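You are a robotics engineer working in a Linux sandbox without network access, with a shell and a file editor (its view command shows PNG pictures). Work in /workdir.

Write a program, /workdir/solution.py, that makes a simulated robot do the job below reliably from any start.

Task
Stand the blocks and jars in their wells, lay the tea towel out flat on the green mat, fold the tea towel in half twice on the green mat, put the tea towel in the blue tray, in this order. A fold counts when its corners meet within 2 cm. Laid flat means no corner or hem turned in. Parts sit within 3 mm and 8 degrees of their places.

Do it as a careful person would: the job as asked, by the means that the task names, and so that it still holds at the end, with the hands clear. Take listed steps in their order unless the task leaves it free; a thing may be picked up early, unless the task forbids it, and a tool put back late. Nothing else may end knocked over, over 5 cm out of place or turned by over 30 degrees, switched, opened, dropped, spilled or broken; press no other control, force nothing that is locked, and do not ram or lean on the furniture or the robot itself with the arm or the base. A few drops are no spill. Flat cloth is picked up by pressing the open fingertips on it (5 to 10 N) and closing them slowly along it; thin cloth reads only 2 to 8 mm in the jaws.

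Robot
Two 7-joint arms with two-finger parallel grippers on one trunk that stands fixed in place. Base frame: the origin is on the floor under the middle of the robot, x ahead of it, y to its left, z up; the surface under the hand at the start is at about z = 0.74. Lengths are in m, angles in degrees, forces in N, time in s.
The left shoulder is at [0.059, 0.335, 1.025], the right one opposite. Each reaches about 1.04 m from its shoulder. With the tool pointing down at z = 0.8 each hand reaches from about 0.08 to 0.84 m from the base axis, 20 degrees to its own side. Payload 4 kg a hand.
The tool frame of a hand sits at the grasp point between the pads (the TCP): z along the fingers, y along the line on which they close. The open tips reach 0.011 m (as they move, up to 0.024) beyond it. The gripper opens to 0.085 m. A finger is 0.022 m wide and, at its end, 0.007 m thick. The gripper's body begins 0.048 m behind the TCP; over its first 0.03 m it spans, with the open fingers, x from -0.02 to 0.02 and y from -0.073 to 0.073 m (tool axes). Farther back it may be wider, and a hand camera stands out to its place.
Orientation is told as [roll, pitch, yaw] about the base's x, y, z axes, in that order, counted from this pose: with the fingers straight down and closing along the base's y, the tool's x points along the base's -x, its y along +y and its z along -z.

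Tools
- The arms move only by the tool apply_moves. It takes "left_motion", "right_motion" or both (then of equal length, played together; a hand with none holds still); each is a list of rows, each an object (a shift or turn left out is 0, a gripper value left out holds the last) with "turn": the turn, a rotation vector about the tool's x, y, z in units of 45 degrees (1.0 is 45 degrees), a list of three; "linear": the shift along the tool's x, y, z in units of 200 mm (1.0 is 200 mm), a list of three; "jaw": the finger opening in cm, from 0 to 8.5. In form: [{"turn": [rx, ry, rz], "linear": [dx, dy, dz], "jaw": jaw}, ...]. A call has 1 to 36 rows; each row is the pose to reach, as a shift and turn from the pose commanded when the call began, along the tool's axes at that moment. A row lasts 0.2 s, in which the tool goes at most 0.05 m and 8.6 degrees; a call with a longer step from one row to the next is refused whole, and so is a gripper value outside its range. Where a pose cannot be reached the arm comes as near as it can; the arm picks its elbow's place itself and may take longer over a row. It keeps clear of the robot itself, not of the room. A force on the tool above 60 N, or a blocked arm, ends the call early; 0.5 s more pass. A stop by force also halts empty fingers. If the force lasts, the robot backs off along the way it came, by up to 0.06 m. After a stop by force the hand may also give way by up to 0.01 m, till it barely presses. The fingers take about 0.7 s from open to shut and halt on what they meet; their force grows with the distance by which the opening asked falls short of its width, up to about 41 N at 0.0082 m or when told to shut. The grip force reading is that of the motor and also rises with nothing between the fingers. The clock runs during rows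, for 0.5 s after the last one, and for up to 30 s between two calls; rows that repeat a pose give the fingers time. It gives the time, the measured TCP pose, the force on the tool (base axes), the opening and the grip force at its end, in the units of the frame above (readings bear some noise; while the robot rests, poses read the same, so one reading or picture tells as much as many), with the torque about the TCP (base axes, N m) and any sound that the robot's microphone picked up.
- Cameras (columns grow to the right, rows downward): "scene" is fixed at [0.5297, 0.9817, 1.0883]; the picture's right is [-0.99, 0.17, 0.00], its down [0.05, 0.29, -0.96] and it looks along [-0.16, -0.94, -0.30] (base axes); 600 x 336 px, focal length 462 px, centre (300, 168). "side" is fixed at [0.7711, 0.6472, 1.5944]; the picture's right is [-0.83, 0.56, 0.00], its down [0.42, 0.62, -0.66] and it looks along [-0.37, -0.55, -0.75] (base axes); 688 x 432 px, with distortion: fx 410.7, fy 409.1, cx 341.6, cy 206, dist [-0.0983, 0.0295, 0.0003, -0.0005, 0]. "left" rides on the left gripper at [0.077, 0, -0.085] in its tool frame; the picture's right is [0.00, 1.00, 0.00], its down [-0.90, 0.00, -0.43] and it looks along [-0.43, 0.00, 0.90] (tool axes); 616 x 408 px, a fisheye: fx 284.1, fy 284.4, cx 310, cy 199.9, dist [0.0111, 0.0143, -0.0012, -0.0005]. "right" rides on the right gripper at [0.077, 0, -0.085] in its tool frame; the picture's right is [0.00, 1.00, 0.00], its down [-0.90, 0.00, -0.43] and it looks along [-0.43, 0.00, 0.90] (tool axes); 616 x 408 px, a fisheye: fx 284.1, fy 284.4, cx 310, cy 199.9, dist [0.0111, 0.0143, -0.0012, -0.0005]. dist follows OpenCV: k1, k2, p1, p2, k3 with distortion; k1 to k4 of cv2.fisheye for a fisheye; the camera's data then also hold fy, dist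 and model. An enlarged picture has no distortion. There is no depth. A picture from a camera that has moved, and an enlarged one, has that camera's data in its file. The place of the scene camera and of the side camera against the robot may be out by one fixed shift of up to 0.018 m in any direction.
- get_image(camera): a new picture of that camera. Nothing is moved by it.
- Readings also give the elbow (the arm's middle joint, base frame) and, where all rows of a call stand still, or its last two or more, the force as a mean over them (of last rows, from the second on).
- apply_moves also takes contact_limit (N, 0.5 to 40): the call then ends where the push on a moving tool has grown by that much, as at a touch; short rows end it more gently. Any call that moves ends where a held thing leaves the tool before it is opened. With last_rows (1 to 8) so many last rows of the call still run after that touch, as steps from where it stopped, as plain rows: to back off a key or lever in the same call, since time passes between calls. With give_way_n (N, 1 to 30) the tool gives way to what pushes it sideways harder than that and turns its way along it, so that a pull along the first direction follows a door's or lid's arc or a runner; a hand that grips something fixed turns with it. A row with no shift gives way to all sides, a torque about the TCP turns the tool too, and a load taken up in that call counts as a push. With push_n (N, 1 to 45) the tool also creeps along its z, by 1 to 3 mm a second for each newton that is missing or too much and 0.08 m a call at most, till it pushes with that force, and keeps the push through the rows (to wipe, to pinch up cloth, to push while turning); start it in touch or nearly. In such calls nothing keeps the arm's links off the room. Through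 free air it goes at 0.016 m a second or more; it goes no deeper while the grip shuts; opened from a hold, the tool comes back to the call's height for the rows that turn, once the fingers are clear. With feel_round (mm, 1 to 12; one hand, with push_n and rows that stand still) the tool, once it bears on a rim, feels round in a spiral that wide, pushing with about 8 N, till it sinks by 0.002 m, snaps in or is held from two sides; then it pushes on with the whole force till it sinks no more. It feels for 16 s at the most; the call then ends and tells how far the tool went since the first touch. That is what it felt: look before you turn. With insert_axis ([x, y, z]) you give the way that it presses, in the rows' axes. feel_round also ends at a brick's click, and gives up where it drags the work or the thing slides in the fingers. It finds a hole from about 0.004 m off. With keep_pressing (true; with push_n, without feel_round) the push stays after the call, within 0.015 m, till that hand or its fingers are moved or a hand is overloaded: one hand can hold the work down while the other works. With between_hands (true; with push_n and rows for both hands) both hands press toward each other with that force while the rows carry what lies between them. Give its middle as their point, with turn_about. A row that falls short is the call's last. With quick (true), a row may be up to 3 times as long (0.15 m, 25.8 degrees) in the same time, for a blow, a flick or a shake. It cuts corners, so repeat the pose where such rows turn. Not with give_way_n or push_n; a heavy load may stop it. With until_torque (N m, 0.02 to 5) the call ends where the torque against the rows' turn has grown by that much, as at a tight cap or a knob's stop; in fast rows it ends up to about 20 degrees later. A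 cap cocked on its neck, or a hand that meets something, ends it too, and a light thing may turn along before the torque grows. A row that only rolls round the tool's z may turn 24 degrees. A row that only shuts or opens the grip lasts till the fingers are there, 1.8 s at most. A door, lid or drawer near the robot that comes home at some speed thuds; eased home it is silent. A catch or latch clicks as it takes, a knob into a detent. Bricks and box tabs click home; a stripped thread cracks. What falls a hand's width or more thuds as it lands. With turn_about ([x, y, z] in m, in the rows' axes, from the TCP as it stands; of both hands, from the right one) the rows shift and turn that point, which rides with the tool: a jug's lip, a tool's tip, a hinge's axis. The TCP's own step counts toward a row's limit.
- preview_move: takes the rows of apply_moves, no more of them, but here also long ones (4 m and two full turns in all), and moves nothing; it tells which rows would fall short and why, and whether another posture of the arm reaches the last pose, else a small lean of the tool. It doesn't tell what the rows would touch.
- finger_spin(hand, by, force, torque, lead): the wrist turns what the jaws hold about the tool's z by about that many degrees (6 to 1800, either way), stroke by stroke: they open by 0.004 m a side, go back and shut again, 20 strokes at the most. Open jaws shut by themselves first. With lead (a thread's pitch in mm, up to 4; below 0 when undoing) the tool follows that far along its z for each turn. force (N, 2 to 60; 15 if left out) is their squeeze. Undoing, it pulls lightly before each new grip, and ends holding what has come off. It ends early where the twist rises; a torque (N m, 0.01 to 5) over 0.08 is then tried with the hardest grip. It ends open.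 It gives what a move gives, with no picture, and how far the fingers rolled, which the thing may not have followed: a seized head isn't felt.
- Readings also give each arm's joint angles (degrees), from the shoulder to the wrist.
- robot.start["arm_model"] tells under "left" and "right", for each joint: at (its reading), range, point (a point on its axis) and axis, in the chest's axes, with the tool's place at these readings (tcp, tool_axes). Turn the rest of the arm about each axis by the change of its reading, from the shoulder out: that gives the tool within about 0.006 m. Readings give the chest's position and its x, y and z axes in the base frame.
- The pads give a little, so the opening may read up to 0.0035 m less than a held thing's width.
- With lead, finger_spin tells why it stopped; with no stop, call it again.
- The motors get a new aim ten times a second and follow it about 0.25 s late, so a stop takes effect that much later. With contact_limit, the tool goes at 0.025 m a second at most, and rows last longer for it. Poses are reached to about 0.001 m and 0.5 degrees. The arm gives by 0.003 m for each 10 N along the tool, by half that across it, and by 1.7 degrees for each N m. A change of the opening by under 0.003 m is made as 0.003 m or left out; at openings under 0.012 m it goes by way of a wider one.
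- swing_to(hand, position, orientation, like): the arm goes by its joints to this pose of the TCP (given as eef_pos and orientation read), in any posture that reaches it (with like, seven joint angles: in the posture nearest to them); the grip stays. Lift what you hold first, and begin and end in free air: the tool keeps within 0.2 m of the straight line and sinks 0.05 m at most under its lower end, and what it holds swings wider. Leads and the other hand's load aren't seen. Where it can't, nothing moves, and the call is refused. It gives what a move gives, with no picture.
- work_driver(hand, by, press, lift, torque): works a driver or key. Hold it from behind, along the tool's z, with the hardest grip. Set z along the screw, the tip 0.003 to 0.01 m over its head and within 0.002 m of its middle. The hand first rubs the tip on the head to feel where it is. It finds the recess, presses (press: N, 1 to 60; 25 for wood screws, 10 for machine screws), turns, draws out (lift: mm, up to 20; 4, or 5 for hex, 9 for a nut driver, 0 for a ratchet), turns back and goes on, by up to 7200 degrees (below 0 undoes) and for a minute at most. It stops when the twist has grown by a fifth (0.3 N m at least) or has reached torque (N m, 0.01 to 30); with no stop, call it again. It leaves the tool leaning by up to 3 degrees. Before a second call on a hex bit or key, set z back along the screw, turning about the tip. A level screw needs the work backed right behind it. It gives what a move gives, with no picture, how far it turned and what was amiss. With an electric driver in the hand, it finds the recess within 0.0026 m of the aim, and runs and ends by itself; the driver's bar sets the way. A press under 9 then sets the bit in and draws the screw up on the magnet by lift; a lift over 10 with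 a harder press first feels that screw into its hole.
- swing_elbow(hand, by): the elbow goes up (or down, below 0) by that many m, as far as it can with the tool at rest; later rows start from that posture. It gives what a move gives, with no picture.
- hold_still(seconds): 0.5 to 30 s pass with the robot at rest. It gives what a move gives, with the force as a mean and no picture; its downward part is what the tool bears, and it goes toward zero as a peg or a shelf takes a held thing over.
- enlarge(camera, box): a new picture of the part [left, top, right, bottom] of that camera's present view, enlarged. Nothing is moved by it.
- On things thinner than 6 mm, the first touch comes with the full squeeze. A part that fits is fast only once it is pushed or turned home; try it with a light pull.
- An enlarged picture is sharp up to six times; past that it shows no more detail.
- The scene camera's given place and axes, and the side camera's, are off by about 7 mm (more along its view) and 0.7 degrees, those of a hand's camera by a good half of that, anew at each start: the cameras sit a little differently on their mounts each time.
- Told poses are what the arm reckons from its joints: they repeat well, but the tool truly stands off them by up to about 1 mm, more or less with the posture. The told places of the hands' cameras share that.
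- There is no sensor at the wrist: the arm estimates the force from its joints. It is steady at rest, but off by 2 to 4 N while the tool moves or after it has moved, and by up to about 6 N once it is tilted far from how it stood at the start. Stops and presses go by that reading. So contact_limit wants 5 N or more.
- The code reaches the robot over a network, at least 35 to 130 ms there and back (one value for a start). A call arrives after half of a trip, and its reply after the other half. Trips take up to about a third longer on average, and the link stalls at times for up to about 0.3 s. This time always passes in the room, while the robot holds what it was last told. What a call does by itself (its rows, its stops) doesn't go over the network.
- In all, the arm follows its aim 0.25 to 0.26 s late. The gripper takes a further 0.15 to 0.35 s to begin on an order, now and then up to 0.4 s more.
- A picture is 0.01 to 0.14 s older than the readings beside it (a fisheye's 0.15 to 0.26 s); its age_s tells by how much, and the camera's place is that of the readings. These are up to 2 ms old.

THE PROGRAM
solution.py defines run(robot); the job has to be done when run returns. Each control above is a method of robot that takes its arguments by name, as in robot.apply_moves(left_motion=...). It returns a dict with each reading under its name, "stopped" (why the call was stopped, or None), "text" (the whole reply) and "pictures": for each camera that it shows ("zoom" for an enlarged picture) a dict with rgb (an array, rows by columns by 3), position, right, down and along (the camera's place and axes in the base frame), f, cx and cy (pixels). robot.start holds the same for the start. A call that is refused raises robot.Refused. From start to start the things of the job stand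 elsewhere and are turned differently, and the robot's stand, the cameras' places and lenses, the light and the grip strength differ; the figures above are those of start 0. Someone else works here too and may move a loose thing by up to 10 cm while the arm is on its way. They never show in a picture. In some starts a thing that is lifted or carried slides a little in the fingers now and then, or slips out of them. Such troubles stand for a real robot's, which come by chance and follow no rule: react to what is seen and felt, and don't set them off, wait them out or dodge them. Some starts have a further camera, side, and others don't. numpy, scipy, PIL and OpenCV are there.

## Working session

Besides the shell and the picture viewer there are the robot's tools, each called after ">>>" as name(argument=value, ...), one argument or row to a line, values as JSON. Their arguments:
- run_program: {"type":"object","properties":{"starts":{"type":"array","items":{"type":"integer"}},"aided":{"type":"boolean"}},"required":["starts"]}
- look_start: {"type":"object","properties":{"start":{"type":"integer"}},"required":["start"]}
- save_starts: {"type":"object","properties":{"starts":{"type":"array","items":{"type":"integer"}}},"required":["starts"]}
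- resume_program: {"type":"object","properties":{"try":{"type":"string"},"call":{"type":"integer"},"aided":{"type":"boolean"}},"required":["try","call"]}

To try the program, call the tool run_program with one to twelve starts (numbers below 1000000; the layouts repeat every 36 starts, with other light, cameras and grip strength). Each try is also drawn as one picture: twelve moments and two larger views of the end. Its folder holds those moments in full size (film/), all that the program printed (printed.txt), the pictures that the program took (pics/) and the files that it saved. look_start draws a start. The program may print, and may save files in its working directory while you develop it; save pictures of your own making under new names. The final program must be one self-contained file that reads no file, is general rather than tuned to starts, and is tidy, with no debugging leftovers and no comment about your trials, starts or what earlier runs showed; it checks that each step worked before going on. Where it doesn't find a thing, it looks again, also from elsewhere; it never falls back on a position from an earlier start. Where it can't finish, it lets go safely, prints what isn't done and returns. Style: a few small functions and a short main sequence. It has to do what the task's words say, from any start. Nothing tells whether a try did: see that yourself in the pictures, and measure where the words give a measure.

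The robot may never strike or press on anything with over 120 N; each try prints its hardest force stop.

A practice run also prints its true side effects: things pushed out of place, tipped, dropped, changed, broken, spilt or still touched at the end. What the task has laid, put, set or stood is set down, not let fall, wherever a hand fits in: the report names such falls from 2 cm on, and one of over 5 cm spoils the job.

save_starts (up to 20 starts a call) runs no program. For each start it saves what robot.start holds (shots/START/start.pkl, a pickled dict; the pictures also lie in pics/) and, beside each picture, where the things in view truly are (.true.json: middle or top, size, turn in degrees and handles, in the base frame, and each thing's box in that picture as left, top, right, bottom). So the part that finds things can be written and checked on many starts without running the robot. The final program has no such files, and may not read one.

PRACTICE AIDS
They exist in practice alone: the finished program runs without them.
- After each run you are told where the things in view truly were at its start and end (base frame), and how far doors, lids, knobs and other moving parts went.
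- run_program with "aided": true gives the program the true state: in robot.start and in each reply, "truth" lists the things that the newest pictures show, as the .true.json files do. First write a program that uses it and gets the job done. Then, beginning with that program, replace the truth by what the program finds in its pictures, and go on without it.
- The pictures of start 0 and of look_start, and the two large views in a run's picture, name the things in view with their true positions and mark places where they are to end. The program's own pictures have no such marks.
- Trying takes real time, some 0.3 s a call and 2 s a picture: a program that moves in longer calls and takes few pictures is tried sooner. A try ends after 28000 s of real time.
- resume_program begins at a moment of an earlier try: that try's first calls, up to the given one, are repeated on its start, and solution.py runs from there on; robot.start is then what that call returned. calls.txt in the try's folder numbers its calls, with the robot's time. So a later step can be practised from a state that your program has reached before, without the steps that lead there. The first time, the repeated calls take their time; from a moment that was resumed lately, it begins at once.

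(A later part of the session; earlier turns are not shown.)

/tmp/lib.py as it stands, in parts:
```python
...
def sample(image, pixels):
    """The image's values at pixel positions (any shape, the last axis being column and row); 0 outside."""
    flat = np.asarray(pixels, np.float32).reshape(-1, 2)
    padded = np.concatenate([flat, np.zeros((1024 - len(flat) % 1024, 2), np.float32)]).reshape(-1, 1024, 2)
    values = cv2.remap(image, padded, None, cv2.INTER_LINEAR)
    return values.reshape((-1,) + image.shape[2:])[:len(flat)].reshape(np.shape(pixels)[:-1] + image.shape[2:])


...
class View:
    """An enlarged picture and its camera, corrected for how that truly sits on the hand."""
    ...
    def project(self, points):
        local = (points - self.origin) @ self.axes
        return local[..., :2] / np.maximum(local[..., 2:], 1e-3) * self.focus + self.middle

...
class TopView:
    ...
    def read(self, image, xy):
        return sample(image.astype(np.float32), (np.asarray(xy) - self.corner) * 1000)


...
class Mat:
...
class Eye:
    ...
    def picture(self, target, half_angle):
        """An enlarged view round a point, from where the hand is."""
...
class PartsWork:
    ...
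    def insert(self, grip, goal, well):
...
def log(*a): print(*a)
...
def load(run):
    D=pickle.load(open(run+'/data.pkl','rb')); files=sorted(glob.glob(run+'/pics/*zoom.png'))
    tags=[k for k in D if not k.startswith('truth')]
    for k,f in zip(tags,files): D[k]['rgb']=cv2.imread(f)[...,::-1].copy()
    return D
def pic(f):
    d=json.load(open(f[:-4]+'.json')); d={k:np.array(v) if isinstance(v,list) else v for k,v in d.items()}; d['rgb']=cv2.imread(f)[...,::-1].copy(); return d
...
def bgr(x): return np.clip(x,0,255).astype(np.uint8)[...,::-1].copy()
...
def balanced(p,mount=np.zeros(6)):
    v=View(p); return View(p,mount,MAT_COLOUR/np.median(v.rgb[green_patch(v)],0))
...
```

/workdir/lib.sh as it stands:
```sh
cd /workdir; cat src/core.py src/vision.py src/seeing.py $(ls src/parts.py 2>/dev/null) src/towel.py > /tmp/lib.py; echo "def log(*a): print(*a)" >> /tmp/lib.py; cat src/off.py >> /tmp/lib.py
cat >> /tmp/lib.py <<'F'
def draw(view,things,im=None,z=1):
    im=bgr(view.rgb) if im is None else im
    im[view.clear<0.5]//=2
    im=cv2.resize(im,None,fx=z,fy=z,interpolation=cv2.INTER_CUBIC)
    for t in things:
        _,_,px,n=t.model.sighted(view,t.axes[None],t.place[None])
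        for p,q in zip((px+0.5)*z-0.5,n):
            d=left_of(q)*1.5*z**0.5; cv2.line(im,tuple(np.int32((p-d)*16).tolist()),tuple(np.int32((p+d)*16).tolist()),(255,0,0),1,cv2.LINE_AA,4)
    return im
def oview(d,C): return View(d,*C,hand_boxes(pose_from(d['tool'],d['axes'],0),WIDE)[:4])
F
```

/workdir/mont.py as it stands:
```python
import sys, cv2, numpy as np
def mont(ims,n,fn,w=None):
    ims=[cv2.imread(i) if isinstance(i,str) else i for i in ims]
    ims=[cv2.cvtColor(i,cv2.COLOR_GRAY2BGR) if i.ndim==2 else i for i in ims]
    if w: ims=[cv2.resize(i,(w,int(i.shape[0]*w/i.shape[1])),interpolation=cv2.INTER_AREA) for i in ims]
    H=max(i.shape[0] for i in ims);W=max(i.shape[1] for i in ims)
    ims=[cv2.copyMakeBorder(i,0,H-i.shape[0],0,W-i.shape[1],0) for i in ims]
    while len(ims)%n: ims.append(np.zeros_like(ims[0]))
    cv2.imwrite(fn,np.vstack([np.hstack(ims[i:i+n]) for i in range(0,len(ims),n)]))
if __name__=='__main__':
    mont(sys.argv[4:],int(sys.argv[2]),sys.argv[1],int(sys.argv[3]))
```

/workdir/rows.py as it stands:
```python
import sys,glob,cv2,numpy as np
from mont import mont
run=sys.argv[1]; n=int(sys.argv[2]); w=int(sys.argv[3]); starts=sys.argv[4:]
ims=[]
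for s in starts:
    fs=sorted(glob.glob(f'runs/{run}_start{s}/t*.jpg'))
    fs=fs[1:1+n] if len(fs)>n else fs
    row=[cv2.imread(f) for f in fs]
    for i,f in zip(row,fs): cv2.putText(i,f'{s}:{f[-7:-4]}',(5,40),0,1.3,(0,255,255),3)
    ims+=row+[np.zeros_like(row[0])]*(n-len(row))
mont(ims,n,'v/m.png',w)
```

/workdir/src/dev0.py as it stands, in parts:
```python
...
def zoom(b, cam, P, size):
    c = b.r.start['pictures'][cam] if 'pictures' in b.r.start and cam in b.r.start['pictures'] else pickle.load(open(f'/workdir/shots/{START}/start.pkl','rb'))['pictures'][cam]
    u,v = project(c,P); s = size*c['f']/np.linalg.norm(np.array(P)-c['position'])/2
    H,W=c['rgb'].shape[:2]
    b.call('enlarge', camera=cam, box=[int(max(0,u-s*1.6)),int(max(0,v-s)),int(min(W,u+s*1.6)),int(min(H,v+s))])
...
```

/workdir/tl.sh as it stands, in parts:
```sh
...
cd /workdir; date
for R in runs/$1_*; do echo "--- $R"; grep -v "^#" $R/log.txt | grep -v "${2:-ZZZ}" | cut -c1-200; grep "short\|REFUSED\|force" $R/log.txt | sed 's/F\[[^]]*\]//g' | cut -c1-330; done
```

```bash
cd /workdir; cat src/parts.py
```

```text
# ---------------------------------------------------------------- handling the parts

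HAND = "left"
CARRY_Z = 0.865
PITCHES = [0] + [way * pitch for pitch in (10, 20, 30, 45, 55, 65, 90, 110) for way in (1, -1)]
PAD_SPOTS = ((0, 0.012), (0, 0.008), (0.004, 0.007), (-0.004, 0.007), (0.0055, 0.0055), (-0.0055, 0.0055))
BOX_BLEND = np.array([np.kron(np.kron([1 - a, a], [1 - b, b]), [1 - c, c]) for a, b, c in product(np.linspace(0, 1, 6), repeat=3)])
FIRM, SLIPPED = (0.001, 0.001, 0.0001, 0.002, 0.003, 0.05), (0.003, 0.001, 0.003, 0.01, 0.12, 0.1)
SEARCH_SPOTS = ((-0.16, 0), (-0.16, 0), (-0.17, -0.13), (-0.17, 0.13), (0, 0), (-0.02, -0.17), (-0.02, 0.17), (0.15, 0))


@dataclass
class Grip:
    """The tool's axes and point in the frame of the part that it holds."""
    kind: Kind
    axes: np.ndarray
    point: np.ndarray

    @staticmethod
    def between(pose, part):
        return Grip(part.kind, part.axes.T @ pose.axes, part.local(pose.pos))

    @property
    def opening(self):
        return self.kind.handle_width + 0.016

    def pose_on(self, part):
        pose = pose_from(part.point(self.point), part.axes @ self.axes, 0.0)
        return replace(pose, yaw=easy_yaw(HAND, pose.pos, pose.yaw, 360))

    def part_in(self, pose):
        axes = pose.axes @ self.axes.T
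        return Thing(self.kind.model, axes, pose.pos - axes @ self.point, self.kind)

    def strain(self, part, obstacles):
        """How awkward this grip on the part is for the arm and how tight for the hand; infinite if it is no good."""
        pose = self.pose_on(part)
        margin = min(arm_margin(HAND, pose), arm_margin(HAND, replace(pose, pos=at(pose.pos, CARRY_Z))))
        wrist = abs(posture(HAND, pose)[1][6]) + np.linalg.norm(pose.lean)
        if margin < 0 or wrist > 150:
            return np.inf
        hand = (BOX_BLEND @ hand_boxes(pose, self.opening)).reshape(-1, 3)
        room = min(thing.gap_to(hand).min() for thing in [part, *obstacles])
        return np.inf if room < 0.0025 else 3000 * max(0.006 - room, 0) + max(10 - margin, 0) + 0.05 * wrist


def grips_on(part, pitches):
    """Ways to hold a part by its head or its lid, each with how far it is from the best hold."""
    kind = part.kind
    for spin, pitch, (aside, depth) in product(heading(part.axes[2]) + np.arange(0, 360, 15), pitches, PAD_SPOTS):
        axes = about_z(spin) @ FINGERS_DOWN @ turn(np.radians([0, pitch, 0]))
        point = kind.handle_height * UP - axes @ [aside, 0, tip_reach(kind.handle_width) - depth]
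        yield abs(pitch) + 3000 * (abs(aside) + 0.012 - depth), Grip(kind, axes, point)


def best_move(part, goals, most_pitch, obstacles):
    """The easiest grip that takes the part to one of the goals, and that goal; None if there is none."""
    best, least = None, np.inf
    for cost, grip in sorted(grips_on(part, [pitch for pitch in PITCHES if abs(pitch) <= most_pitch]), key=lambda pair: pair[0]):
        if cost < least:
            cost += grip.strain(part, obstacles)
        for goal in goals:
            if cost < least and cost + grip.strain(goal, obstacles) < least:
                best, least = (grip, goal), cost + grip.strain(goal, obstacles)
    return best


def raised(thing, height):
    return replace(thing, place=thing.place + height * UP)


class PartsWork:
    def __init__(self, arms, eye, mat):
        self.arms, self.eye = arms, eye
        self.holder = self.find_holder(mat)
        self.filled, self.loose = [], []

    @property
    def empty(self):
        return [(kind, well) for kind, well in WELLS if well not in [well for _, well in self.filled]]

    @property
    def seated(self):
        return [self.seat(kind, well) for kind, well in self.filled]

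    def seat(self, kind, well, spin=0.0):
        return Thing(kind.model, self.holder.axes @ about_z(spin), self.holder.point(at(well, -WELL_DEPTH)), kind)

    def views(self, target, distance, half_angle, yaws=(-90, -180, -270)):
        """Views of a point from several sides, beginning with the side that the hand is nearest to."""
        yaws = yaws[::-1] if self.arms.yaw[HAND] < np.mean(yaws) else yaws
        return [self.eye.look(target, yaw, distance, half_angle, 21) for yaw in yaws]

    def find_holder(self, mat):
        for ahead, left in ((0.05, 0.38), (-0.1, 0.38), (0.15, 0.45)):
            spot = at(mat.place(ahead, left), HOLDER_TOP)
            holder = holder_in(self.eye.look(spot, -180, 0.3, 32, 18), spot)
            if holder:
                return holder.fitted(self.views(holder.place, 0.24, 27), SLIDING)
        raise Trouble("the holder was not found")

    def survey(self, spot):
        target = self.holder.point(at(spot, 0))
        views = self.views(target, 0.29, 33, (0, -90, -180, -270))
        self.loose = parts_in(views, self.holder, target, (0.28, 0.34), [kind for kind, _ in self.empty], self.seated)
        dbg_parts(self, 'survey', self.loose, views)

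    def inspect(self, place):
        """The part near a place, from close by."""
        for _ in range(2):
            views = self.views(place, 0.245, 16)
            parts = parts_in(views, self.holder, place, (0.09, 0.09), [kind for kind, _ in self.empty], self.seated)
            part = min(parts, key=lambda part: np.linalg.norm(part.middle - place), default=None)
            if part is None or np.linalg.norm(part.middle - place) < 0.02:
                break
            place = part.middle
        if part is None or part.score(views) < 0.28:
            dbg_parts(self, 'none', parts, views)
            raise Trouble("a part is not where it was seen")
        part = part.fitted(views, LOOSE, reaches=(0.001, 0.001))
        dbg_parts(self, 'loose', [part], views)
        if part.tilt < 4:
            part = replace(part, axes=about_z(heading(part.axes[:, 0])))
        gap = gaps_below(part.point(part.model.points), self.holder)
        return raised(part, -np.clip(gap, -0.003, 0.003)).fitted(views, SLIDING, reaches=(0.002, 0.001))

    def plan(self, part):
        """A grip and a goal: the well if that can be done in one go, or else a handier pose on the board."""
        kind, obstacles = part.kind, [self.holder, *self.loose, *self.seated]
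        well = next(well for other, well in self.empty if other is kind)
        spots = [self.holder.point([x, y, BOARD_TOP - HOLDER_TOP]) for x in (-0.15, -0.2) for y in (0, 0.04, -0.04)]
        spot = max(spots, key=lambda spot: min([0.07] + [np.linalg.norm(other.middle - spot) for other in self.loose]))
        standing = [Thing(kind.model, about_z(spin), spot, kind) for spin in range(0, 360, 30)]
        lying = [Thing(kind.model, about_z(way - heading(part.axes[:, 2])) @ part.axes, spot, kind) for way in (90, -90)]
        lying = [raised(goal, BOARD_TOP - goal.point(kind.model.points)[:, 2].min()) for goal in lying if part.tilt > 60]
        seats = [self.seat(kind, well, spin) for spin in np.arange(0, 360, kind.period)]
        for goals, most_pitch in ((seats, 30), (standing, 65), (lying, 110)):
            move = best_move(part, goals, most_pitch, obstacles)
            if move:
                log('PLAN', kind.name, most_pitch, *[(round(p.yaw), p.lean.round().tolist()) for p in (move[0].pose_on(part), move[0].pose_on(move[1]))])
                return *move, well if goals is seats else None
        raise Trouble(f"no way was found to move the {kind.name}")

    def pick(self, part, grip):
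        """Takes hold of a part; gives the grip as it came out."""
        pose = replace(grip.pose_on(part), jaw=grip.opening)
        self.arms.travel(HAND, pose.moved(-0.035 * pose.axes[:, 2]))
        view = self.eye.picture(part.middle, 18)
        part = part.fitted([view], (0.001, 0.001, 0.0002, 0.002, 0.002, 0.03), reaches=(0.002, 0.001))
        dbg_parts(self, 'hover', [part], [view])
        if part.score([view]) < 0.25:
            raise Trouble(f"the {part.kind.name} has moved")
        pose = grip.pose_on(part)
        self.arms.go({HAND: pose.moved(-0.025 * pose.axes[:, 2])})
        self.arms.go({HAND: pose}, step=0.005, contact_limit=8)
        self.arms.set_jaws({HAND: 0.0})
        if abs(self.arms.width(HAND) - part.kind.handle_width) > 0.003:
            raise Trouble(f"the {part.kind.name} is not in the fingers")
        return Grip.between(self.arms.pose(HAND), part)

    def carry(self, grip, goal):
        """Takes the held part up, across and down to a pose."""
        here, there = self.arms.pose(HAND), grip.pose_on(goal)
        across = [here.toward(there, share) for share in np.linspace(0, 1, 5)]
        self.arms.go({HAND: [reachable(HAND, replace(pose, pos=at(pose.pos, CARRY_Z))) for pose in across] + [there]}, step=0.025)

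    def regard(self, grip, with_holder):
        """Sees how the part now sits in the fingers, and where the holder is from here; gives the true grip."""
        tool = self.arms.pose(HAND)
        held = grip.part_in(tool)
        view = self.eye.picture(held.place, 24)
        firm, slipped = (held.searched([view], leeway, tool.axes).fitted([view], leeway, tool.axes, (0.001, 0.0006))
                         for leeway in (FIRM, SLIPPED))
        log('firm/slipped', firm.score([view]), slipped.score([view]))
        held = slipped if slipped.score([view]) > firm.score([view]) + 0.04 else firm
        dbg_parts(self, 'held', [held], [view], grip.part_in(tool))
        if held.score([view]) < 0.2:
            raise Trouble(f"the {held.kind.name} is out of place in the fingers")
        if with_holder:
            for part in [held, *self.seated]:
                view.hide(part.point(part.model.points * 1.1))
            was = self.holder
            self.holder = replace(self.holder, model=holder_model(self.empty)).fitted([view], SLIDING, reaches=(0.002, 0.001, 0.0006))
            log('holder', (self.holder.place - was.place) * 1000, heading(self.holder.axes[:, 0]), self.holder.score([view]))
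        return Grip.between(tool, held)

    def lower(self, grip, goal, height):
        """Lowers the held part from that height till it bears on something; gives how far it is from its goal."""
        self.arms.go({HAND: grip.pose_on(raised(goal, height + 0.005))})
        self.arms.go({HAND: grip.pose_on(raised(goal, height))})
        self.arms.move({HAND: grip.pose_on(raised(goal, -0.003))}, step=0.0015, contact_limit=6)
        log('lowered', (grip.part_in(self.arms.pose(HAND)).place - goal.place) * 1000, self.arms.force(HAND))
        return grip.part_in(self.arms.pose(HAND)).place[2] - goal.place[2]

    def insert(self, grip, goal, well):
        spin = heading((self.holder.axes.T @ goal.axes)[:, 0])
        self.carry(grip, raised(goal, WELL_DEPTH + 0.015))
        for _ in range(3):
            grip = self.regard(grip, True)
            goal = self.seat(grip.kind, well, spin)
            short = self.lower(grip, goal, WELL_DEPTH + 0.003)
            if short > 0.003:
                here = self.arms.pose(HAND)
                self.arms.play({HAND: [here] * 2}, push_n=8, feel_round=3, insert_axis=(here.axes.T @ -UP).tolist())
                short = grip.part_in(self.arms.pose(HAND)).place[2] - goal.place[2]
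            log('felt', (grip.part_in(self.arms.pose(HAND)).place - goal.place) * 1000)
            if short < 0.003:
                return self.filled.append((grip.kind, well))
            self.arms.go({HAND: grip.pose_on(raised(goal, WELL_DEPTH + 0.015))}, step=0.01)
        raise Trouble(f"the {grip.kind.name} does not go into its well")

    def set_down(self, grip, goal):
        self.carry(grip, raised(goal, 0.02))
        self.lower(self.regard(grip, False), goal, 0.008)

    def let_go(self, opening):
        self.arms.move({HAND: self.arms.pose(HAND).moved(0.001 * UP)})
        self.arms.set_jaws({HAND: opening})
        here = self.arms.pose(HAND)
        self.arms.go({HAND: here.moved(-0.03 * here.axes[:, 2])}, step=0.015)

    def put_back(self, grip, part):
        """After a mishap, sets what is still in the fingers down where it came from."""
        if self.arms.width(HAND) > 0.005 and self.arms.reading[HAND + "_grip_force"] > 10:
            self.carry(grip, raised(part, 0.012))
            self.lower(grip, part, 0.01)
        self.let_go(grip.opening)

    def put_away(self, place):
        """Takes the part near a place to its well, by way of the board if it has to be turned first."""
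        for _ in range(4):
            part = self.inspect(place)
            grip, goal, well = self.plan(part)
            try:
                grip = self.pick(part, grip)
                self.insert(grip, goal, well) if well else self.set_down(grip, goal)
            except Trouble:
                self.put_back(grip, part)
                raise
            self.let_go(grip.opening)
            if well:
                return
            place = goal.middle

    def check_wells(self):
        """Keeps as filled the wells in which their parts are seen to sit."""
        views = self.views(self.holder.place, 0.25, 24)
        self.holder = replace(self.holder, model=holder_model([])).fitted(views, SLIDING)
        for kind, well in list(self.filled):
            seat = replace(self.seat(kind, well), model=kind.model.above(WELL_DEPTH + 0.002))
            seen = seat.fitted(views, LOOSE)
            log('WELL', kind.name, (seen.place - seat.place) * 1000, seen.tilt, seen.score(views))
            if seen.score(views) < 0.2 or np.linalg.norm(seen.place - seat.place) > 0.004 or seen.tilt > 8:
                self.filled.remove((kind, well))
        dbg_parts(self, 'wells', self.seated, views)

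    def fill_wells(self):
        spots = list(SEARCH_SPOTS) * 2
        while spots:
            self.survey(spots.pop(0))
            self.loose.sort(key=lambda part: (part.tilt > 45, -part.place[0]))
            while self.loose:
                try:
                    self.put_away(self.loose.pop(0).middle)
                except Trouble as trouble:
                    print(f"Trying again: {trouble}.")
                    log('TROUBLE', trouble)
            if not self.empty:
                self.check_wells()
            if not self.empty:
                return
        raise Trouble("not in a well: " + ", ".join(kind.name for kind, _ in self.empty))
```

```bash
cd /workdir; python3 rows.py 021 6 330 36 46 81 97 49; python3 - <<'E'
import cv2; print(cv2.imread('/workdir/v/m.png').shape)
E
```

```text
(1500, 1980, 3)
```

View /workdir/v/m.png

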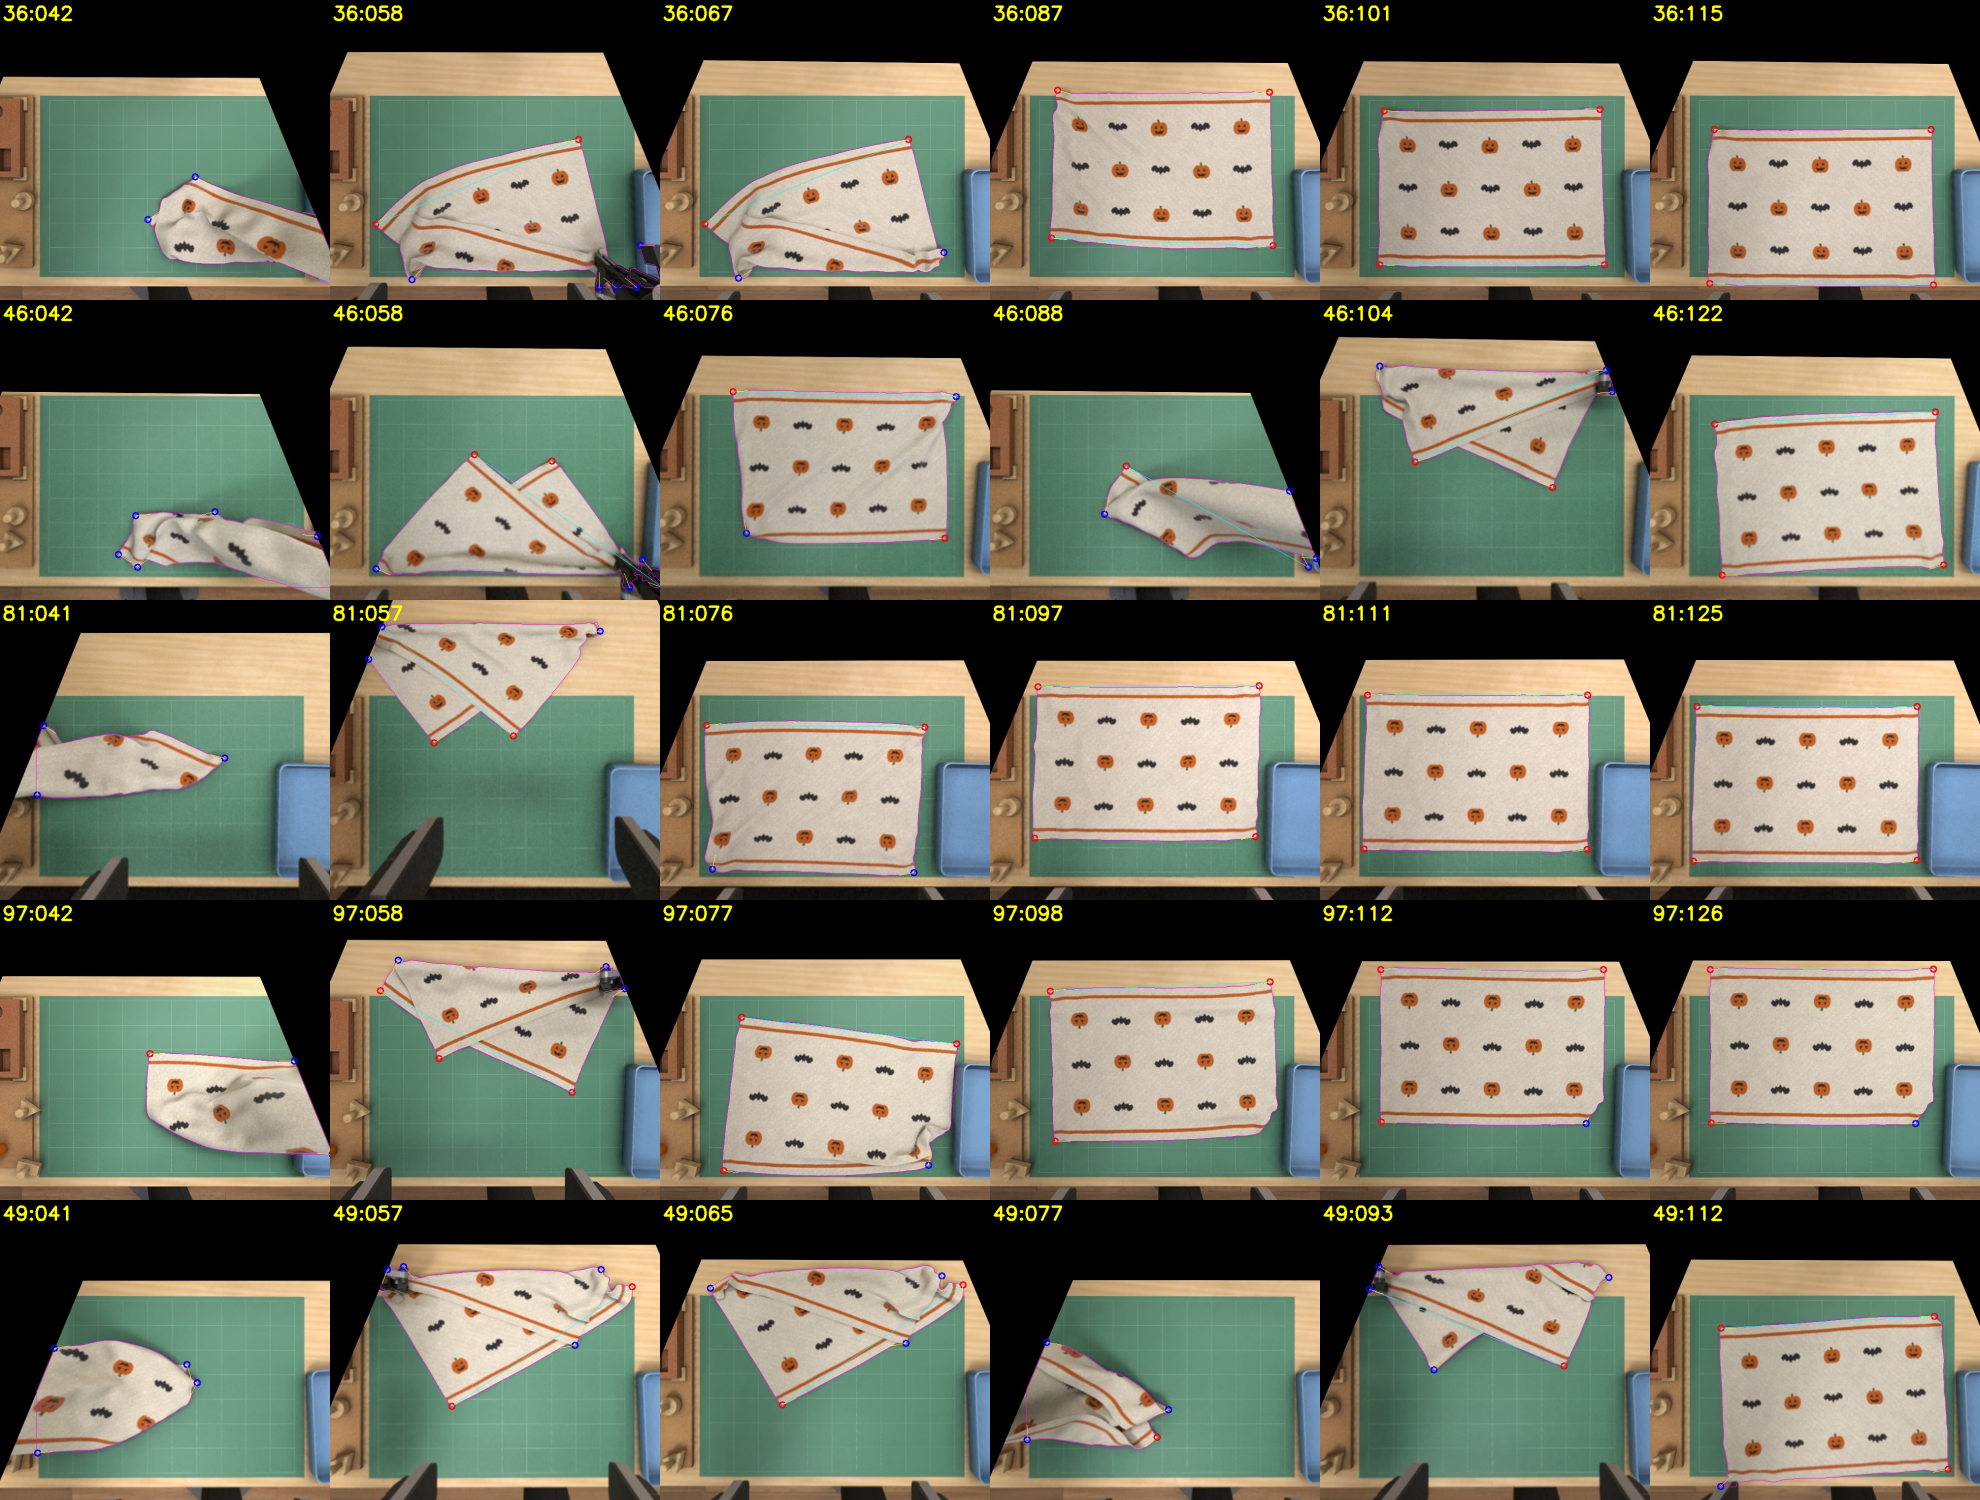

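```bash
cd /workdir; cat > /tmp/z.py <<'E'
import sys,re; sys.path[:0]=['/workdir','/tmp']
from lib import *
def setup(r):
    L=open(r+'/log.txt').read(); cals=re.findall(r'CAL (\[.*?\]) (\[.*?\])',L); M=[np.r_[np.radians(eval(a)),eval(b)[:3]] for a,b in cals]; b=eval(cals[0][1]); mat=Mat(np.array(b[3:5]),b[5])
    Z=sorted(glob.glob(r+'/pics/*zoom.png')); gain=balanced(pic(Z[0])); gain=(gain.rgb.mean((0,1))/gain.picture['rgb'].mean((0,1)))
    ns=[int(x) for x in re.findall(r'^# (\d+) enlarge',L,re.M)]
    return L,M,mat,gain,dict(zip(ns,Z))
def view_at(r,n,h=0):
    L,M,mat,gain,Z=setup(r); return View(pic(Z[n]),M[h],gain),mat
def truth_at(r,n):
    L=open(r+'/log.txt').read(); m=re.search(r'SEE %d area.*\nTOWEL (\[\[.*?\]\])'%n,L); return np.array(eval(m[1].replace(' ',',')))/1000
if __name__=='__main__':
    ims=[]
    for a in sys.argv[1:]:
        r,s,n=a.split(':'); r=f'runs/{r}_start{s}'; v,mat=view_at(r,int(n)); C=truth_at(r,int(n))
        for c in C:
            g=np.dstack(np.meshgrid(np.linspace(.06,-.06,360),np.linspace(.06,-.06,360)))[...,::-1]+c[:2]
            im=bgr(sample(v.rgb,v.project(np.insert(g,2,0.742,axis=2)))); cv2.circle(im,(180,180),3,(255,0,0),-1); cv2.putText(im,f'{s}:{n} z{c[2]*1000:.0f}',(5,20),0,.6,(0,255,255),2); ims.append(im)
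    mont(ims,8,'v/m.png',240)
E
bash lib.sh; python3 /tmp/z.py 021:36:115 021:36:149 021:46:184 021:81:125 021:81:160 021:39:225 021:97:161 021:49:175
```

```text
(no output)
```

View /workdir/v/m.png

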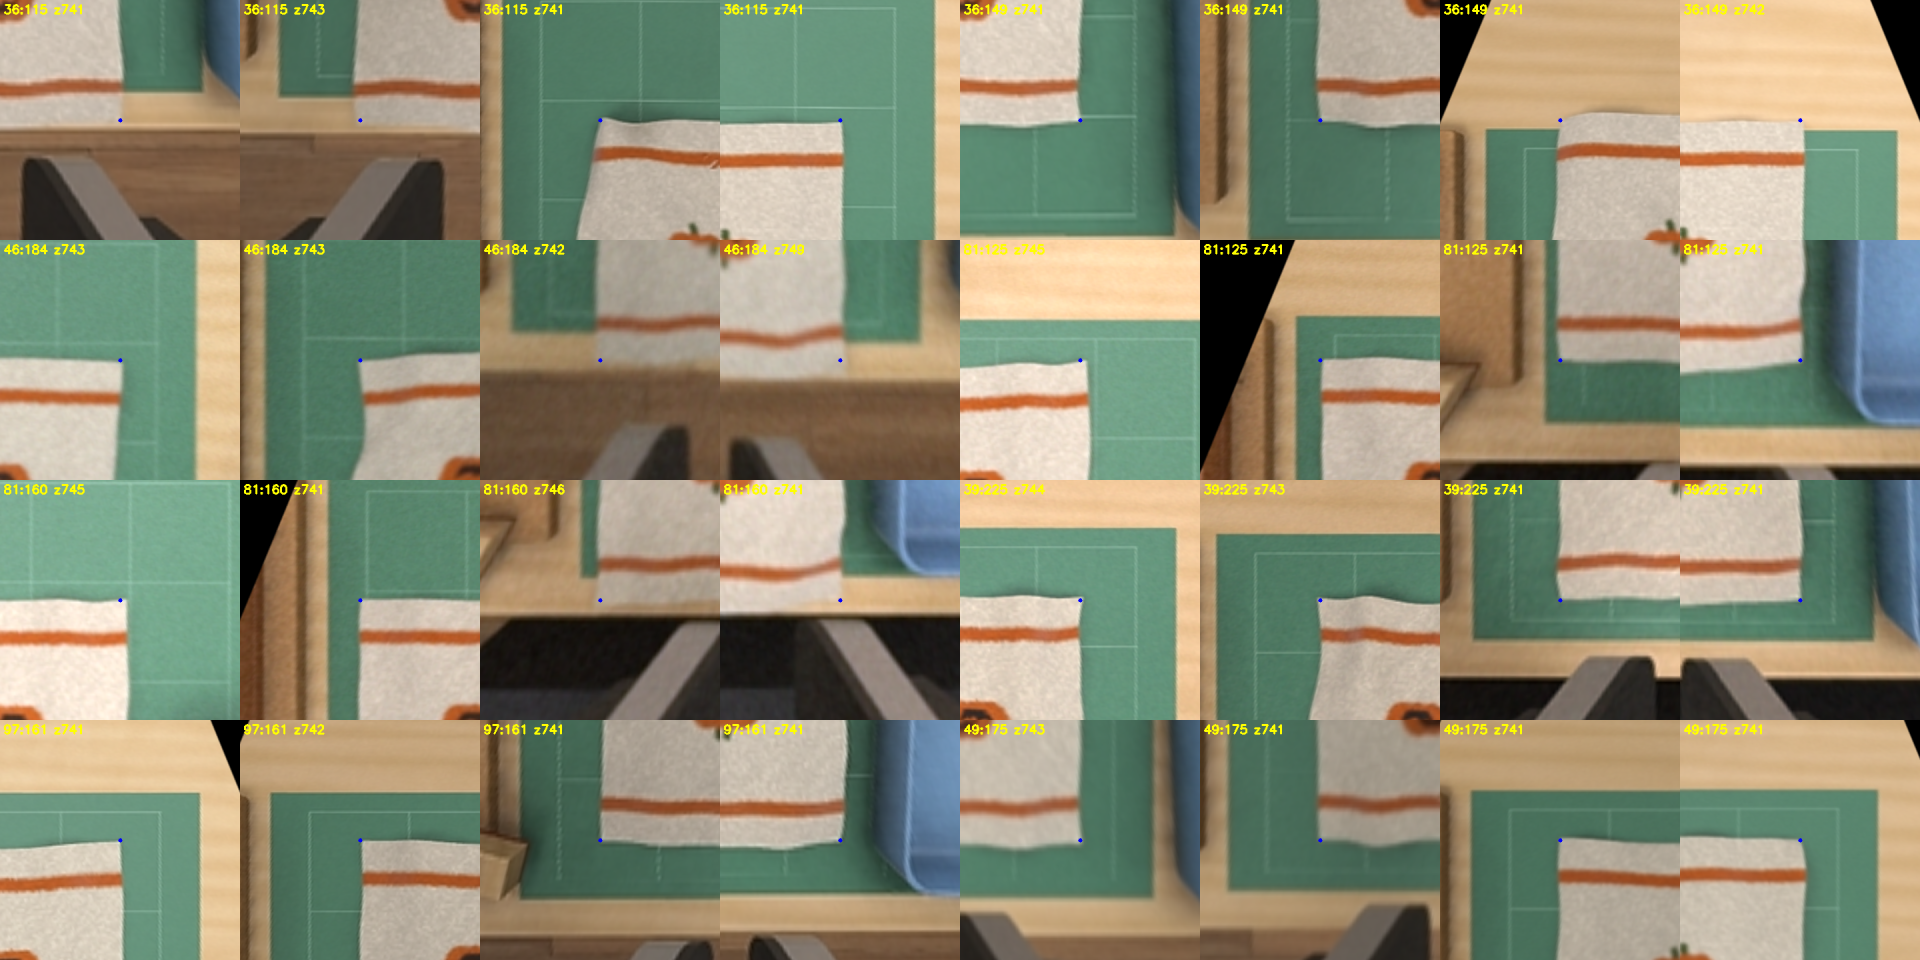

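```bash
cd /workdir; R=runs/021_start49; sed -n '/== FLAT/,$p' $R/log.txt | cut -c1-260; ls $R/pics | tail -12; python3 mont.py v/m.png 3 640 $R/t194.jpg $R/t213.jpg $(ls $R/pics/*.png | tail -4)
```

```text
== FLAT
fold1 aims [0.6475, 0.1159] [0.3578, 0.1161]
# 176 swing_to 2s 363.9 l [0.6474 0.1163 0.8992] [0.1 -0.1 180.0] F[-1.3 -0.6 1.8] w0.0852 g0 e[0.37 0.23 1.29]  
# 177 mv 1s 364.9 l [0.6478 0.1157 0.8235] [0.1 0.0 180.0] F[-0.4 0.8 6.1] w0.0504 g0 e[0.38 0.22 1.27]  
# 178 swing_to 4s 369.0 r [0.3579 0.1163 0.8997] [0.0 0.0 -179.8] F[0.1 -0.8 -0.6] w0.0396 g0 e[0.21 -0.12 1.36]  
# 179 mv 1s 370.5 r [0.3579 0.1153 0.822] [0.0 -0.1 179.7] F[-0.2 0.9 -0.6] w0.0496 g0 e[0.23 -0.09 1.33]  
# 180 mv 1s 371.5 l [0.6478 0.1157 0.7721] [0.0 -0.1 180.0] F[0.3 0.2 2.9] w0.0504 g0 e[0.4 0.21 1.25] | r [0.3575 0.1165 0.772] [-0.1 -0.1 -179.9] F[-0.9 1.8 0.3] w0.0496 g0 e[0.24 -0.07 1.3]  
# 181 mv 2s 372.8 l [0.6479 0.1155 0.7625] [-0.3 0.3 179.9] F[-0.3 -0.5 4.0] w0.0504 g0 e[0.4 0.21 1.24] | r [0.3578 0.117 0.7627] [0.1 0.4 179.7] F[0.4 2.3 -0.3] w0.0496 g0 e[0.24 -0.07 1.3]  
# 182 mv 25s 381.0 l [0.648 0.1162 0.7658] [-0.2 0.4 180.0] F[-0.4 0.6 6.1] w0.0028 g8 e[0.4 0.21 1.24] | r [0.3589 0.1174 0.7653] [0.1 0.3 179.7] F[0.2 0.4 6.3] w0.0024 g36 e[0.24 -0.07 1.3]  
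# 183 mv 13s 383.6 l [0.6476 0.1158 1.0141] [-0.1 0.4 180.0] F[-1.2 -0.8 1.3] w0.0028 g8 e[0.36 0.25 1.31] | r [0.358 0.1161 1.0119] [0.3 0.2 179.7] F[0.9 1.5 -1.7] w0.0024 g36 e[0.19 -0.14 1.38]  
# 184 mv 7s 385.6 l [0.6431 0.2606 0.981] [-0.2 -0.1 179.9] F[-0.3 -0.8 2.0] w0.0028 g7 e[0.35 0.37 1.33] | r [0.3526 0.2605 0.9802] [-0.2 -0.1 -180.0] F[-1.2 0.7 -0.8] w0.0024 g37 e[0.22 -0.02 1.26]  
# 185 hold_still 4s 386.7   
# 186 mv 25s 391.4 l [0.6423 -0.0403 0.7702] [-0.2 0.2 179.9] F[1.2 -1.0 3.0] w0.0028 g8 e[0.42 0.16 1.17] | r [0.3522 -0.0389 0.771] [-0.1 0.3 -180.0] F[-0.3 1.7 1.0] w0.0024 g37 e[0.25 -0.15 1.36]  
# 187 mv 6s 393.0 l [0.6429 -0.0406 0.7713] [0.2 0.0 179.8] F[-2.2 -0.3 2.6] w0.0348 g0 e[0.42 0.16 1.17] | r [0.3523 -0.039 0.771] [0.0 0.3 -180.0] F[-0.4 1.3 -0.3] w0.0352 g0 e[0.25 -0.15 1.36]  
# 188 mv 2s 394.2 l [0.6427 -0.0411 0.8312] [0.2 0.1 179.8] F[-0.2 1.2 3.4] w0.0348 g0 e[0.41 0.16 1.19] | r [0.3526 -0.0393 0.8312] [-0.1 0.3 180.0] F[-1.1 0.6 -1.8] w0.0352 g0 e[0.22 -0.18 1.39]  
# 189 mv 1s 395.2 r [0.3526 -0.0396 0.9001] [-0.1 0.4 -180.0] F[-0.3 1.5 -1.6] w0.0352 g0 e[0.18 -0.22 1.41]  
# 190 swing_to 4s 398.8 r [0.45 -0.3997 0.97] [-0.1 0.3 180.0] F[-0.4 2.1 -0.7] w0.0352 g0 e[0.18 -0.35 1.43]  
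# 191 mv 1s 399.8 l [0.643 -0.0405 0.9003] [0.6 1.0 179.8] F[1.7 -1.4 -0.7] w0.0348 g0 e[0.4 0.16 1.22]  
# 192 swing_to 3s 402.6 l [0.5018 0.1208 1.0485] [0.1 0.3 -179.9] F[0.5 0.3 0.9] w0.0348 g0 e[0.22 0.26 1.41]  
# 193 mv 2s 404.0 l [0.5019 0.1193 1.0484] [-0.2 -0.3 179.7] F[0.4 -0.8 1.4] w0.0848 g0 e[0.23 0.26 1.41]  
# 194 enlarge 2s    
SEE 194 area 0.52 tips [0.5, 1.15, 1.15, 0.5] motifs 9 hems [] 
TOWEL [[341 169 741] [342 174 743] [660 171 744] [658 166 743]] 0.5 0.755 | 01 5 23 5 12 318 30 317
== FOLD1
fold2 aims [0.4998, 0.1577] [0.4958, -0.0388] [[0.5834, -0.0507], [0.3999, -0.0486], [0.4969, -0.047], [0.5877, 0.0287], [0.4105, 0.0303], [0.4946, 0.03], [0.5007, 0.1148], [0.5854, 0.1136], [0.4067, 0.1153]]
# 195 swing_to 7s 409.4 l [0.4998 0.1573 0.9] [-0.2 0.0 -90.5] F[1.4 0.1 1.5] w0.0852 g0 e[0.26 0.25 1.39]  
# 196 mv 2s 410.9 l [0.5002 0.1585 0.8222] [0.0 -0.1 -90.5] F[0.4 0.3 2.7] w0.0548 g0 e[0.3 0.24 1.36]  
# 197 swing_to 9s 418.4 r [0.4957 -0.0387 0.8997] [0.2 0.1 89.6] F[-0.2 0.7 -1.3] w0.0352 g0 e[0.27 -0.19 1.36]  
# 198 mv 2s 419.9 r [0.4958 -0.0391 0.8224] [0.0 -0.1 89.1] F[0.7 0.6 -0.3] w0.0552 g0 e[0.3 -0.17 1.34]  
# 199 mv 2s 420.9 l [0.4994 0.1573 0.7715] [-0.1 -0.1 -90.6] F[1.6 -1.3 2.6] w0.0552 g0 e[0.33 0.23 1.33] | r [0.4967 -0.0378 0.7722] [-0.2 -0.2 89.6] F[-0.8 0.8 -0.4] w0.0556 g0 e[0.32 -0.16 1.31]  
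# 200 mv 5s 422.3 l [0.5003 0.1576 0.7632] [0.2 0.3 -90.5] F[0.3 -1.1 5.7] w0.0552 g0 e[0.33 0.22 1.33] | r [0.4955 -0.04 0.762] [0.1 0.3 89.6] F[-1.4 1.3 0.2] w0.0556 g0 e[0.32 -0.16 1.31]  
# 201 mv 20s 426.5 l [0.5007 0.1571 0.767] [0.5 0.0 -90.7] F[-1.3 -2.5 7.5] w0.0056 g24 e[0.33 0.22 1.33] | r [0.4975 -0.0382 0.766] [-0.5 -0.1 89.5] F[-0.4 1.0 8.3] w0.0036 g37 e[0.32 -0.16 1.31]  
# 202 mv 9s 428.3 l [0.5011 0.1567 0.9361] [0.3 0.1 -90.8] F[2.9 -0.1 1.1] w0.0052 g23 e[0.24 0.26 1.4] | r [0.4971 -0.039 0.9311] [0.1 0.1 89.5] F[-0.5 0.8 -2.1] w0.0036 g36 e[0.26 -0.19 1.37]  
# 203 mv 9s 429.9 l [0.6228 0.1691 0.9096] [0.1 0.2 -89.5] F[-0.2 -1.9 0.6] w0.0052 g22 e[0.34 0.25 1.33] | r [0.6226 -0.0285 0.9092] [0.1 0.1 90.6] F[-1.3 0.9 -0.5] w0.0036 g37 e[0.35 -0.17 1.28]  
# 204 hold_still 4s 431.0   
# 205 mv 19s 434.7 l [0.3925 0.1671 0.7721] [-0.1 -0.2 -89.7] F[0.6 -1.6 4.3] w0.0052 g22 e[0.28 0.22 1.37] | r [0.3928 -0.0282 0.7719] [-0.3 0.0 90.7] F[0.8 1.5 2.4] w0.0040 g37 e[0.26 -0.14 1.34]  
# 206 mv 6s 436.3 l [0.3924 0.1673 0.771] [-0.1 -0.2 -89.7] F[3.5 0.2 3.2] w0.0352 g0 e[0.28 0.22 1.37] | r [0.393 -0.0284 0.7709] [-0.2 0.0 90.7] F[0.3 1.6 0.4] w0.0348 g0 e[0.26 -0.14 1.34]  
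# 207 mv 3s 437.4 l [0.3931 0.1673 0.8319] [0.0 -0.3 -89.7] F[0.3 -2.7 1.9] w0.0352 g0 e[0.23 0.25 1.4] | r [0.3938 -0.0282 0.8317] [-0.3 -0.1 90.7] F[0.4 1.6 -0.1] w0.0348 g0 e[0.23 -0.17 1.37]  
# 208 mv 1s 438.4 r [0.3935 -0.0276 0.8997] [-0.3 0.0 90.7] F[0.0 1.1 -1.1] w0.0348 g0 e[0.2 -0.19 1.4]  
# 209 swing_to 8s 446.2 r [0.4502 -0.3997 0.9696] [-0.2 0.1 179.9] F[-0.1 1.3 -1.1] w0.0348 g0 e[0.18 -0.36 1.43]  
# 210 mv 1s 447.2 l [0.392 0.1674 0.8997] [0.0 -0.3 -89.6] F[2.6 -2.7 0.7] w0.0352 g0 e[0.18 0.27 1.42]  
# 211 swing_to 5s 452.5 l [0.5018 0.1203 1.0482] [0.1 0.1 180.0] F[-0.8 -0.3 3.1] w0.0352 g0 e[0.22 0.26 1.41]  
# 212 mv 2s 453.8 l [0.5016 0.1204 1.0481] [0.0 -0.2 180.0] F[0.2 -2.4 1.7] w0.0848 g0 e[0.23 0.26 1.41]  
# 213 enlarge 1s    
SEE 213 area 0.27 tips [-0.25, 0.08, 1.15, 0.5] motifs 3 hems [] 
TOWEL [[527 185 742] [513 190 741] [528 192 746] [530 186 746]] 0.26 0.765 | 01 14 23 6 12 15 30 5
== FOLD2
# 214 swing_to 6s 460.6 l [0.4523 -0.1352 1.012] [0.0 0.2 -90.1] F[0.2 -0.7 2.0] w0.0848 g0 e[0.25 0.11 1.32]  
# 215 enlarge 1s    
TRAY [0.4357, -0.2898] (212.73489379882812, 282.7080993652344) 2.6026
# 216 swing_to 6s 467.3 l [0.5019 0.1201 1.0483] [0.1 0.1 -179.9] F[1.2 -1.1 0.8] w0.0848 g0 e[0.22 0.26 1.41]  
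# 217 enlarge 1s    
SEE 217 area 0.27 tips [-0.48, 0.1, 1.15, 0.5] motifs 3 hems [] 
TOWEL [[527 185 742] [513 190 741] [528 192 746] [530 186 746]] 0.26 0.765 | 01 14 23 6 12 15 30 5
# 218 swing_to 6s 472.9 l [0.3923 0.1678 0.8999] [0.0 -0.2 -87.9] F[0.4 -1.6 2.4] w0.0848 g0 e[0.19 0.27 1.42]  
# 219 mv 1s 473.9 l [0.3929 0.1693 0.8217] [-0.2 0.4 -87.5] F[-0.1 -1.7 2.3] w0.0500 g0 e[0.24 0.24 1.39]  
# 220 swing_to 10s 481.8 r [0.3999 -0.024 0.9] [-0.2 -0.1 92.5] F[0.4 0.0 -0.6] w0.0348 g0 e[0.21 -0.19 1.39]  
# 221 mv 2s 483.3 r [0.3997 -0.0239 0.8218] [0.1 0.2 92.0] F[0.7 1.2 0.3] w0.0500 g0 e[0.24 -0.17 1.36]  
# 222 mv 2s 484.3 l [0.3928 0.1682 0.7716] [0.1 -0.3 -87.5] F[-1.3 -0.6 2.2] w0.0500 g0 e[0.28 0.23 1.37] | r [0.4001 -0.0238 0.7718] [0.0 -0.1 92.5] F[-0.5 0.7 1.4] w0.0500 g0 e[0.27 -0.14 1.34]  
# 223 mv 3s 485.3 l [0.3939 0.1683 0.7648] [0.3 0.3 -88.1] F[1.3 0.7 8.5] w0.0504 g1 e[0.28 0.22 1.36] | r [0.3996 -0.0237 0.764] [-0.2 -0.2 92.0] F[-0.9 0.9 3.6] w0.0500 g1 e[0.27 -0.14 1.34]  
# 224 mv 47s 492.9 l [0.3945 0.1663 0.7699] [0.2 -0.3 -87.9] F[2.7 -3.7 7.0] w0.0052 g10 e[0.28 0.22 1.37] | r [0.4012 -0.0214 0.7674] [-0.3 -0.3 92.2] F[1.0 3.3 6.7] w0.0056 g28 e[0.27 -0.14 1.34]  
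# 225 get_image 2s    
TOWEL tray pinch [[522 180 742] [508 186 741] [506 189 744] [522 177 749]] 0.22 0.768
# 226 mv 11s 494.6 l [0.3925 0.1676 0.9377] [-0.1 0.0 -87.8] F[1.8 -0.9 3.3] w0.0048 g9 e[0.16 0.28 1.43] | r [0.4003 -0.0227 0.933] [0.2 0.0 92.1] F[0.1 1.8 -1.2] w0.0056 g28 e[0.2 -0.2 1.4]  
# 227 mv 18s 498.3 l [0.576 -0.1897 0.9148] [6.0 -6.4 -88.2] F[0.9 -1.1 2.1] w0.0048 g9 e[0.32 0.07 1.22] | r [0.5853 -0.3788 0.9141] [-0.2 0.0 92.2] F[-0.3 1.0 -0.1] w0.0056 g28 e[0.31 -0.34 1.36]  
# 228 hold_still 3s 499.4   
# 229 mv 25s 503.6 l [0.3786 -0.1998 0.7767] [0.7 -0.5 -87.7] F[1.2 -1.4 9.4] w0.0044 g37 e[0.24 0.03 1.26] | r [0.3847 -0.387 0.7728] [-0.2 0.0 92.3] F[0.5 1.8 3.2] w0.0056 g29 e[0.28 -0.36 1.38]  
# 230 get_image 2s    
TOWEL tray laid [[468 -195 745] [412 -196 745] [486 -178 750] [505 -193 746]] 0.21 0.773
# 231 mv 12s 505.9 l [0.3767 -0.1974 0.7718] [0.3 -0.3 -87.7] F[-0.6 -0.1 2.4] w0.0504 g0 e[0.24 0.03 1.26] | r [0.3847 -0.3873 0.768] [0.1 -0.3 92.3] F[-0.7 1.3 3.2] w0.0496 g1 e[0.29 -0.37 1.38]  
# 232 mv 4s 507.1 l [0.3772 -0.1971 0.8513] [0.2 -0.1 -87.6] F[0.1 -1.7 1.9] w0.0504 g0 e[0.23 0.05 1.29] | r [0.3843 -0.3871 0.8477] [0.1 -0.3 92.3] F[0.3 1.2 -0.3] w0.0496 g0 e[0.21 -0.35 1.42]  
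# 233 mv 1s 508.1 r [0.3849 -0.3868 0.8995] [0.1 -0.3 92.3] F[0.0 1.6 -1.6] w0.0496 g0 e[0.17 -0.34 1.43]  
# 234 swing_to 5s 513.1 r [0.4501 -0.4002 0.9697] [0.1 0.0 179.7] F[-0.6 1.1 -0.6] w0.0496 g0 e[0.18 -0.36 1.43]  
# 235 mv 1s 514.2 l [0.3772 -0.1975 0.9] [0.2 -0.1 -87.6] F[-0.6 -0.9 1.1] w0.0504 g0 e[0.22 0.06 1.3]  
# 236 swing_to 2s 516.2 l [0.4357 -0.2272 0.9542] [0.4 -0.8 -89.9] F[-1.4 0.4 2.2] w0.0504 g0 e[0.26 0.04 1.25]  
# 237 mv 1s 517.5 l [0.4354 -0.2273 0.9551] [0.4 -0.8 -89.9] F[-0.5 0.7 2.0] w0.0852 g0 e[0.26 0.04 1.25]  
# 238 enlarge 1s    
# 239 get_image 1s    
TOWEL end [[477 -194 745] [425 -196 745] [504 -180 751] [520 -193 747]] 0.24 0.771
254_zoom.json
254_zoom.png
256_zoom.json
256_zoom.png
265_side.json
265_side.png
270_side.json
270_side.png
279_zoom.json
279_zoom.png
280_side.json
280_side.png
```

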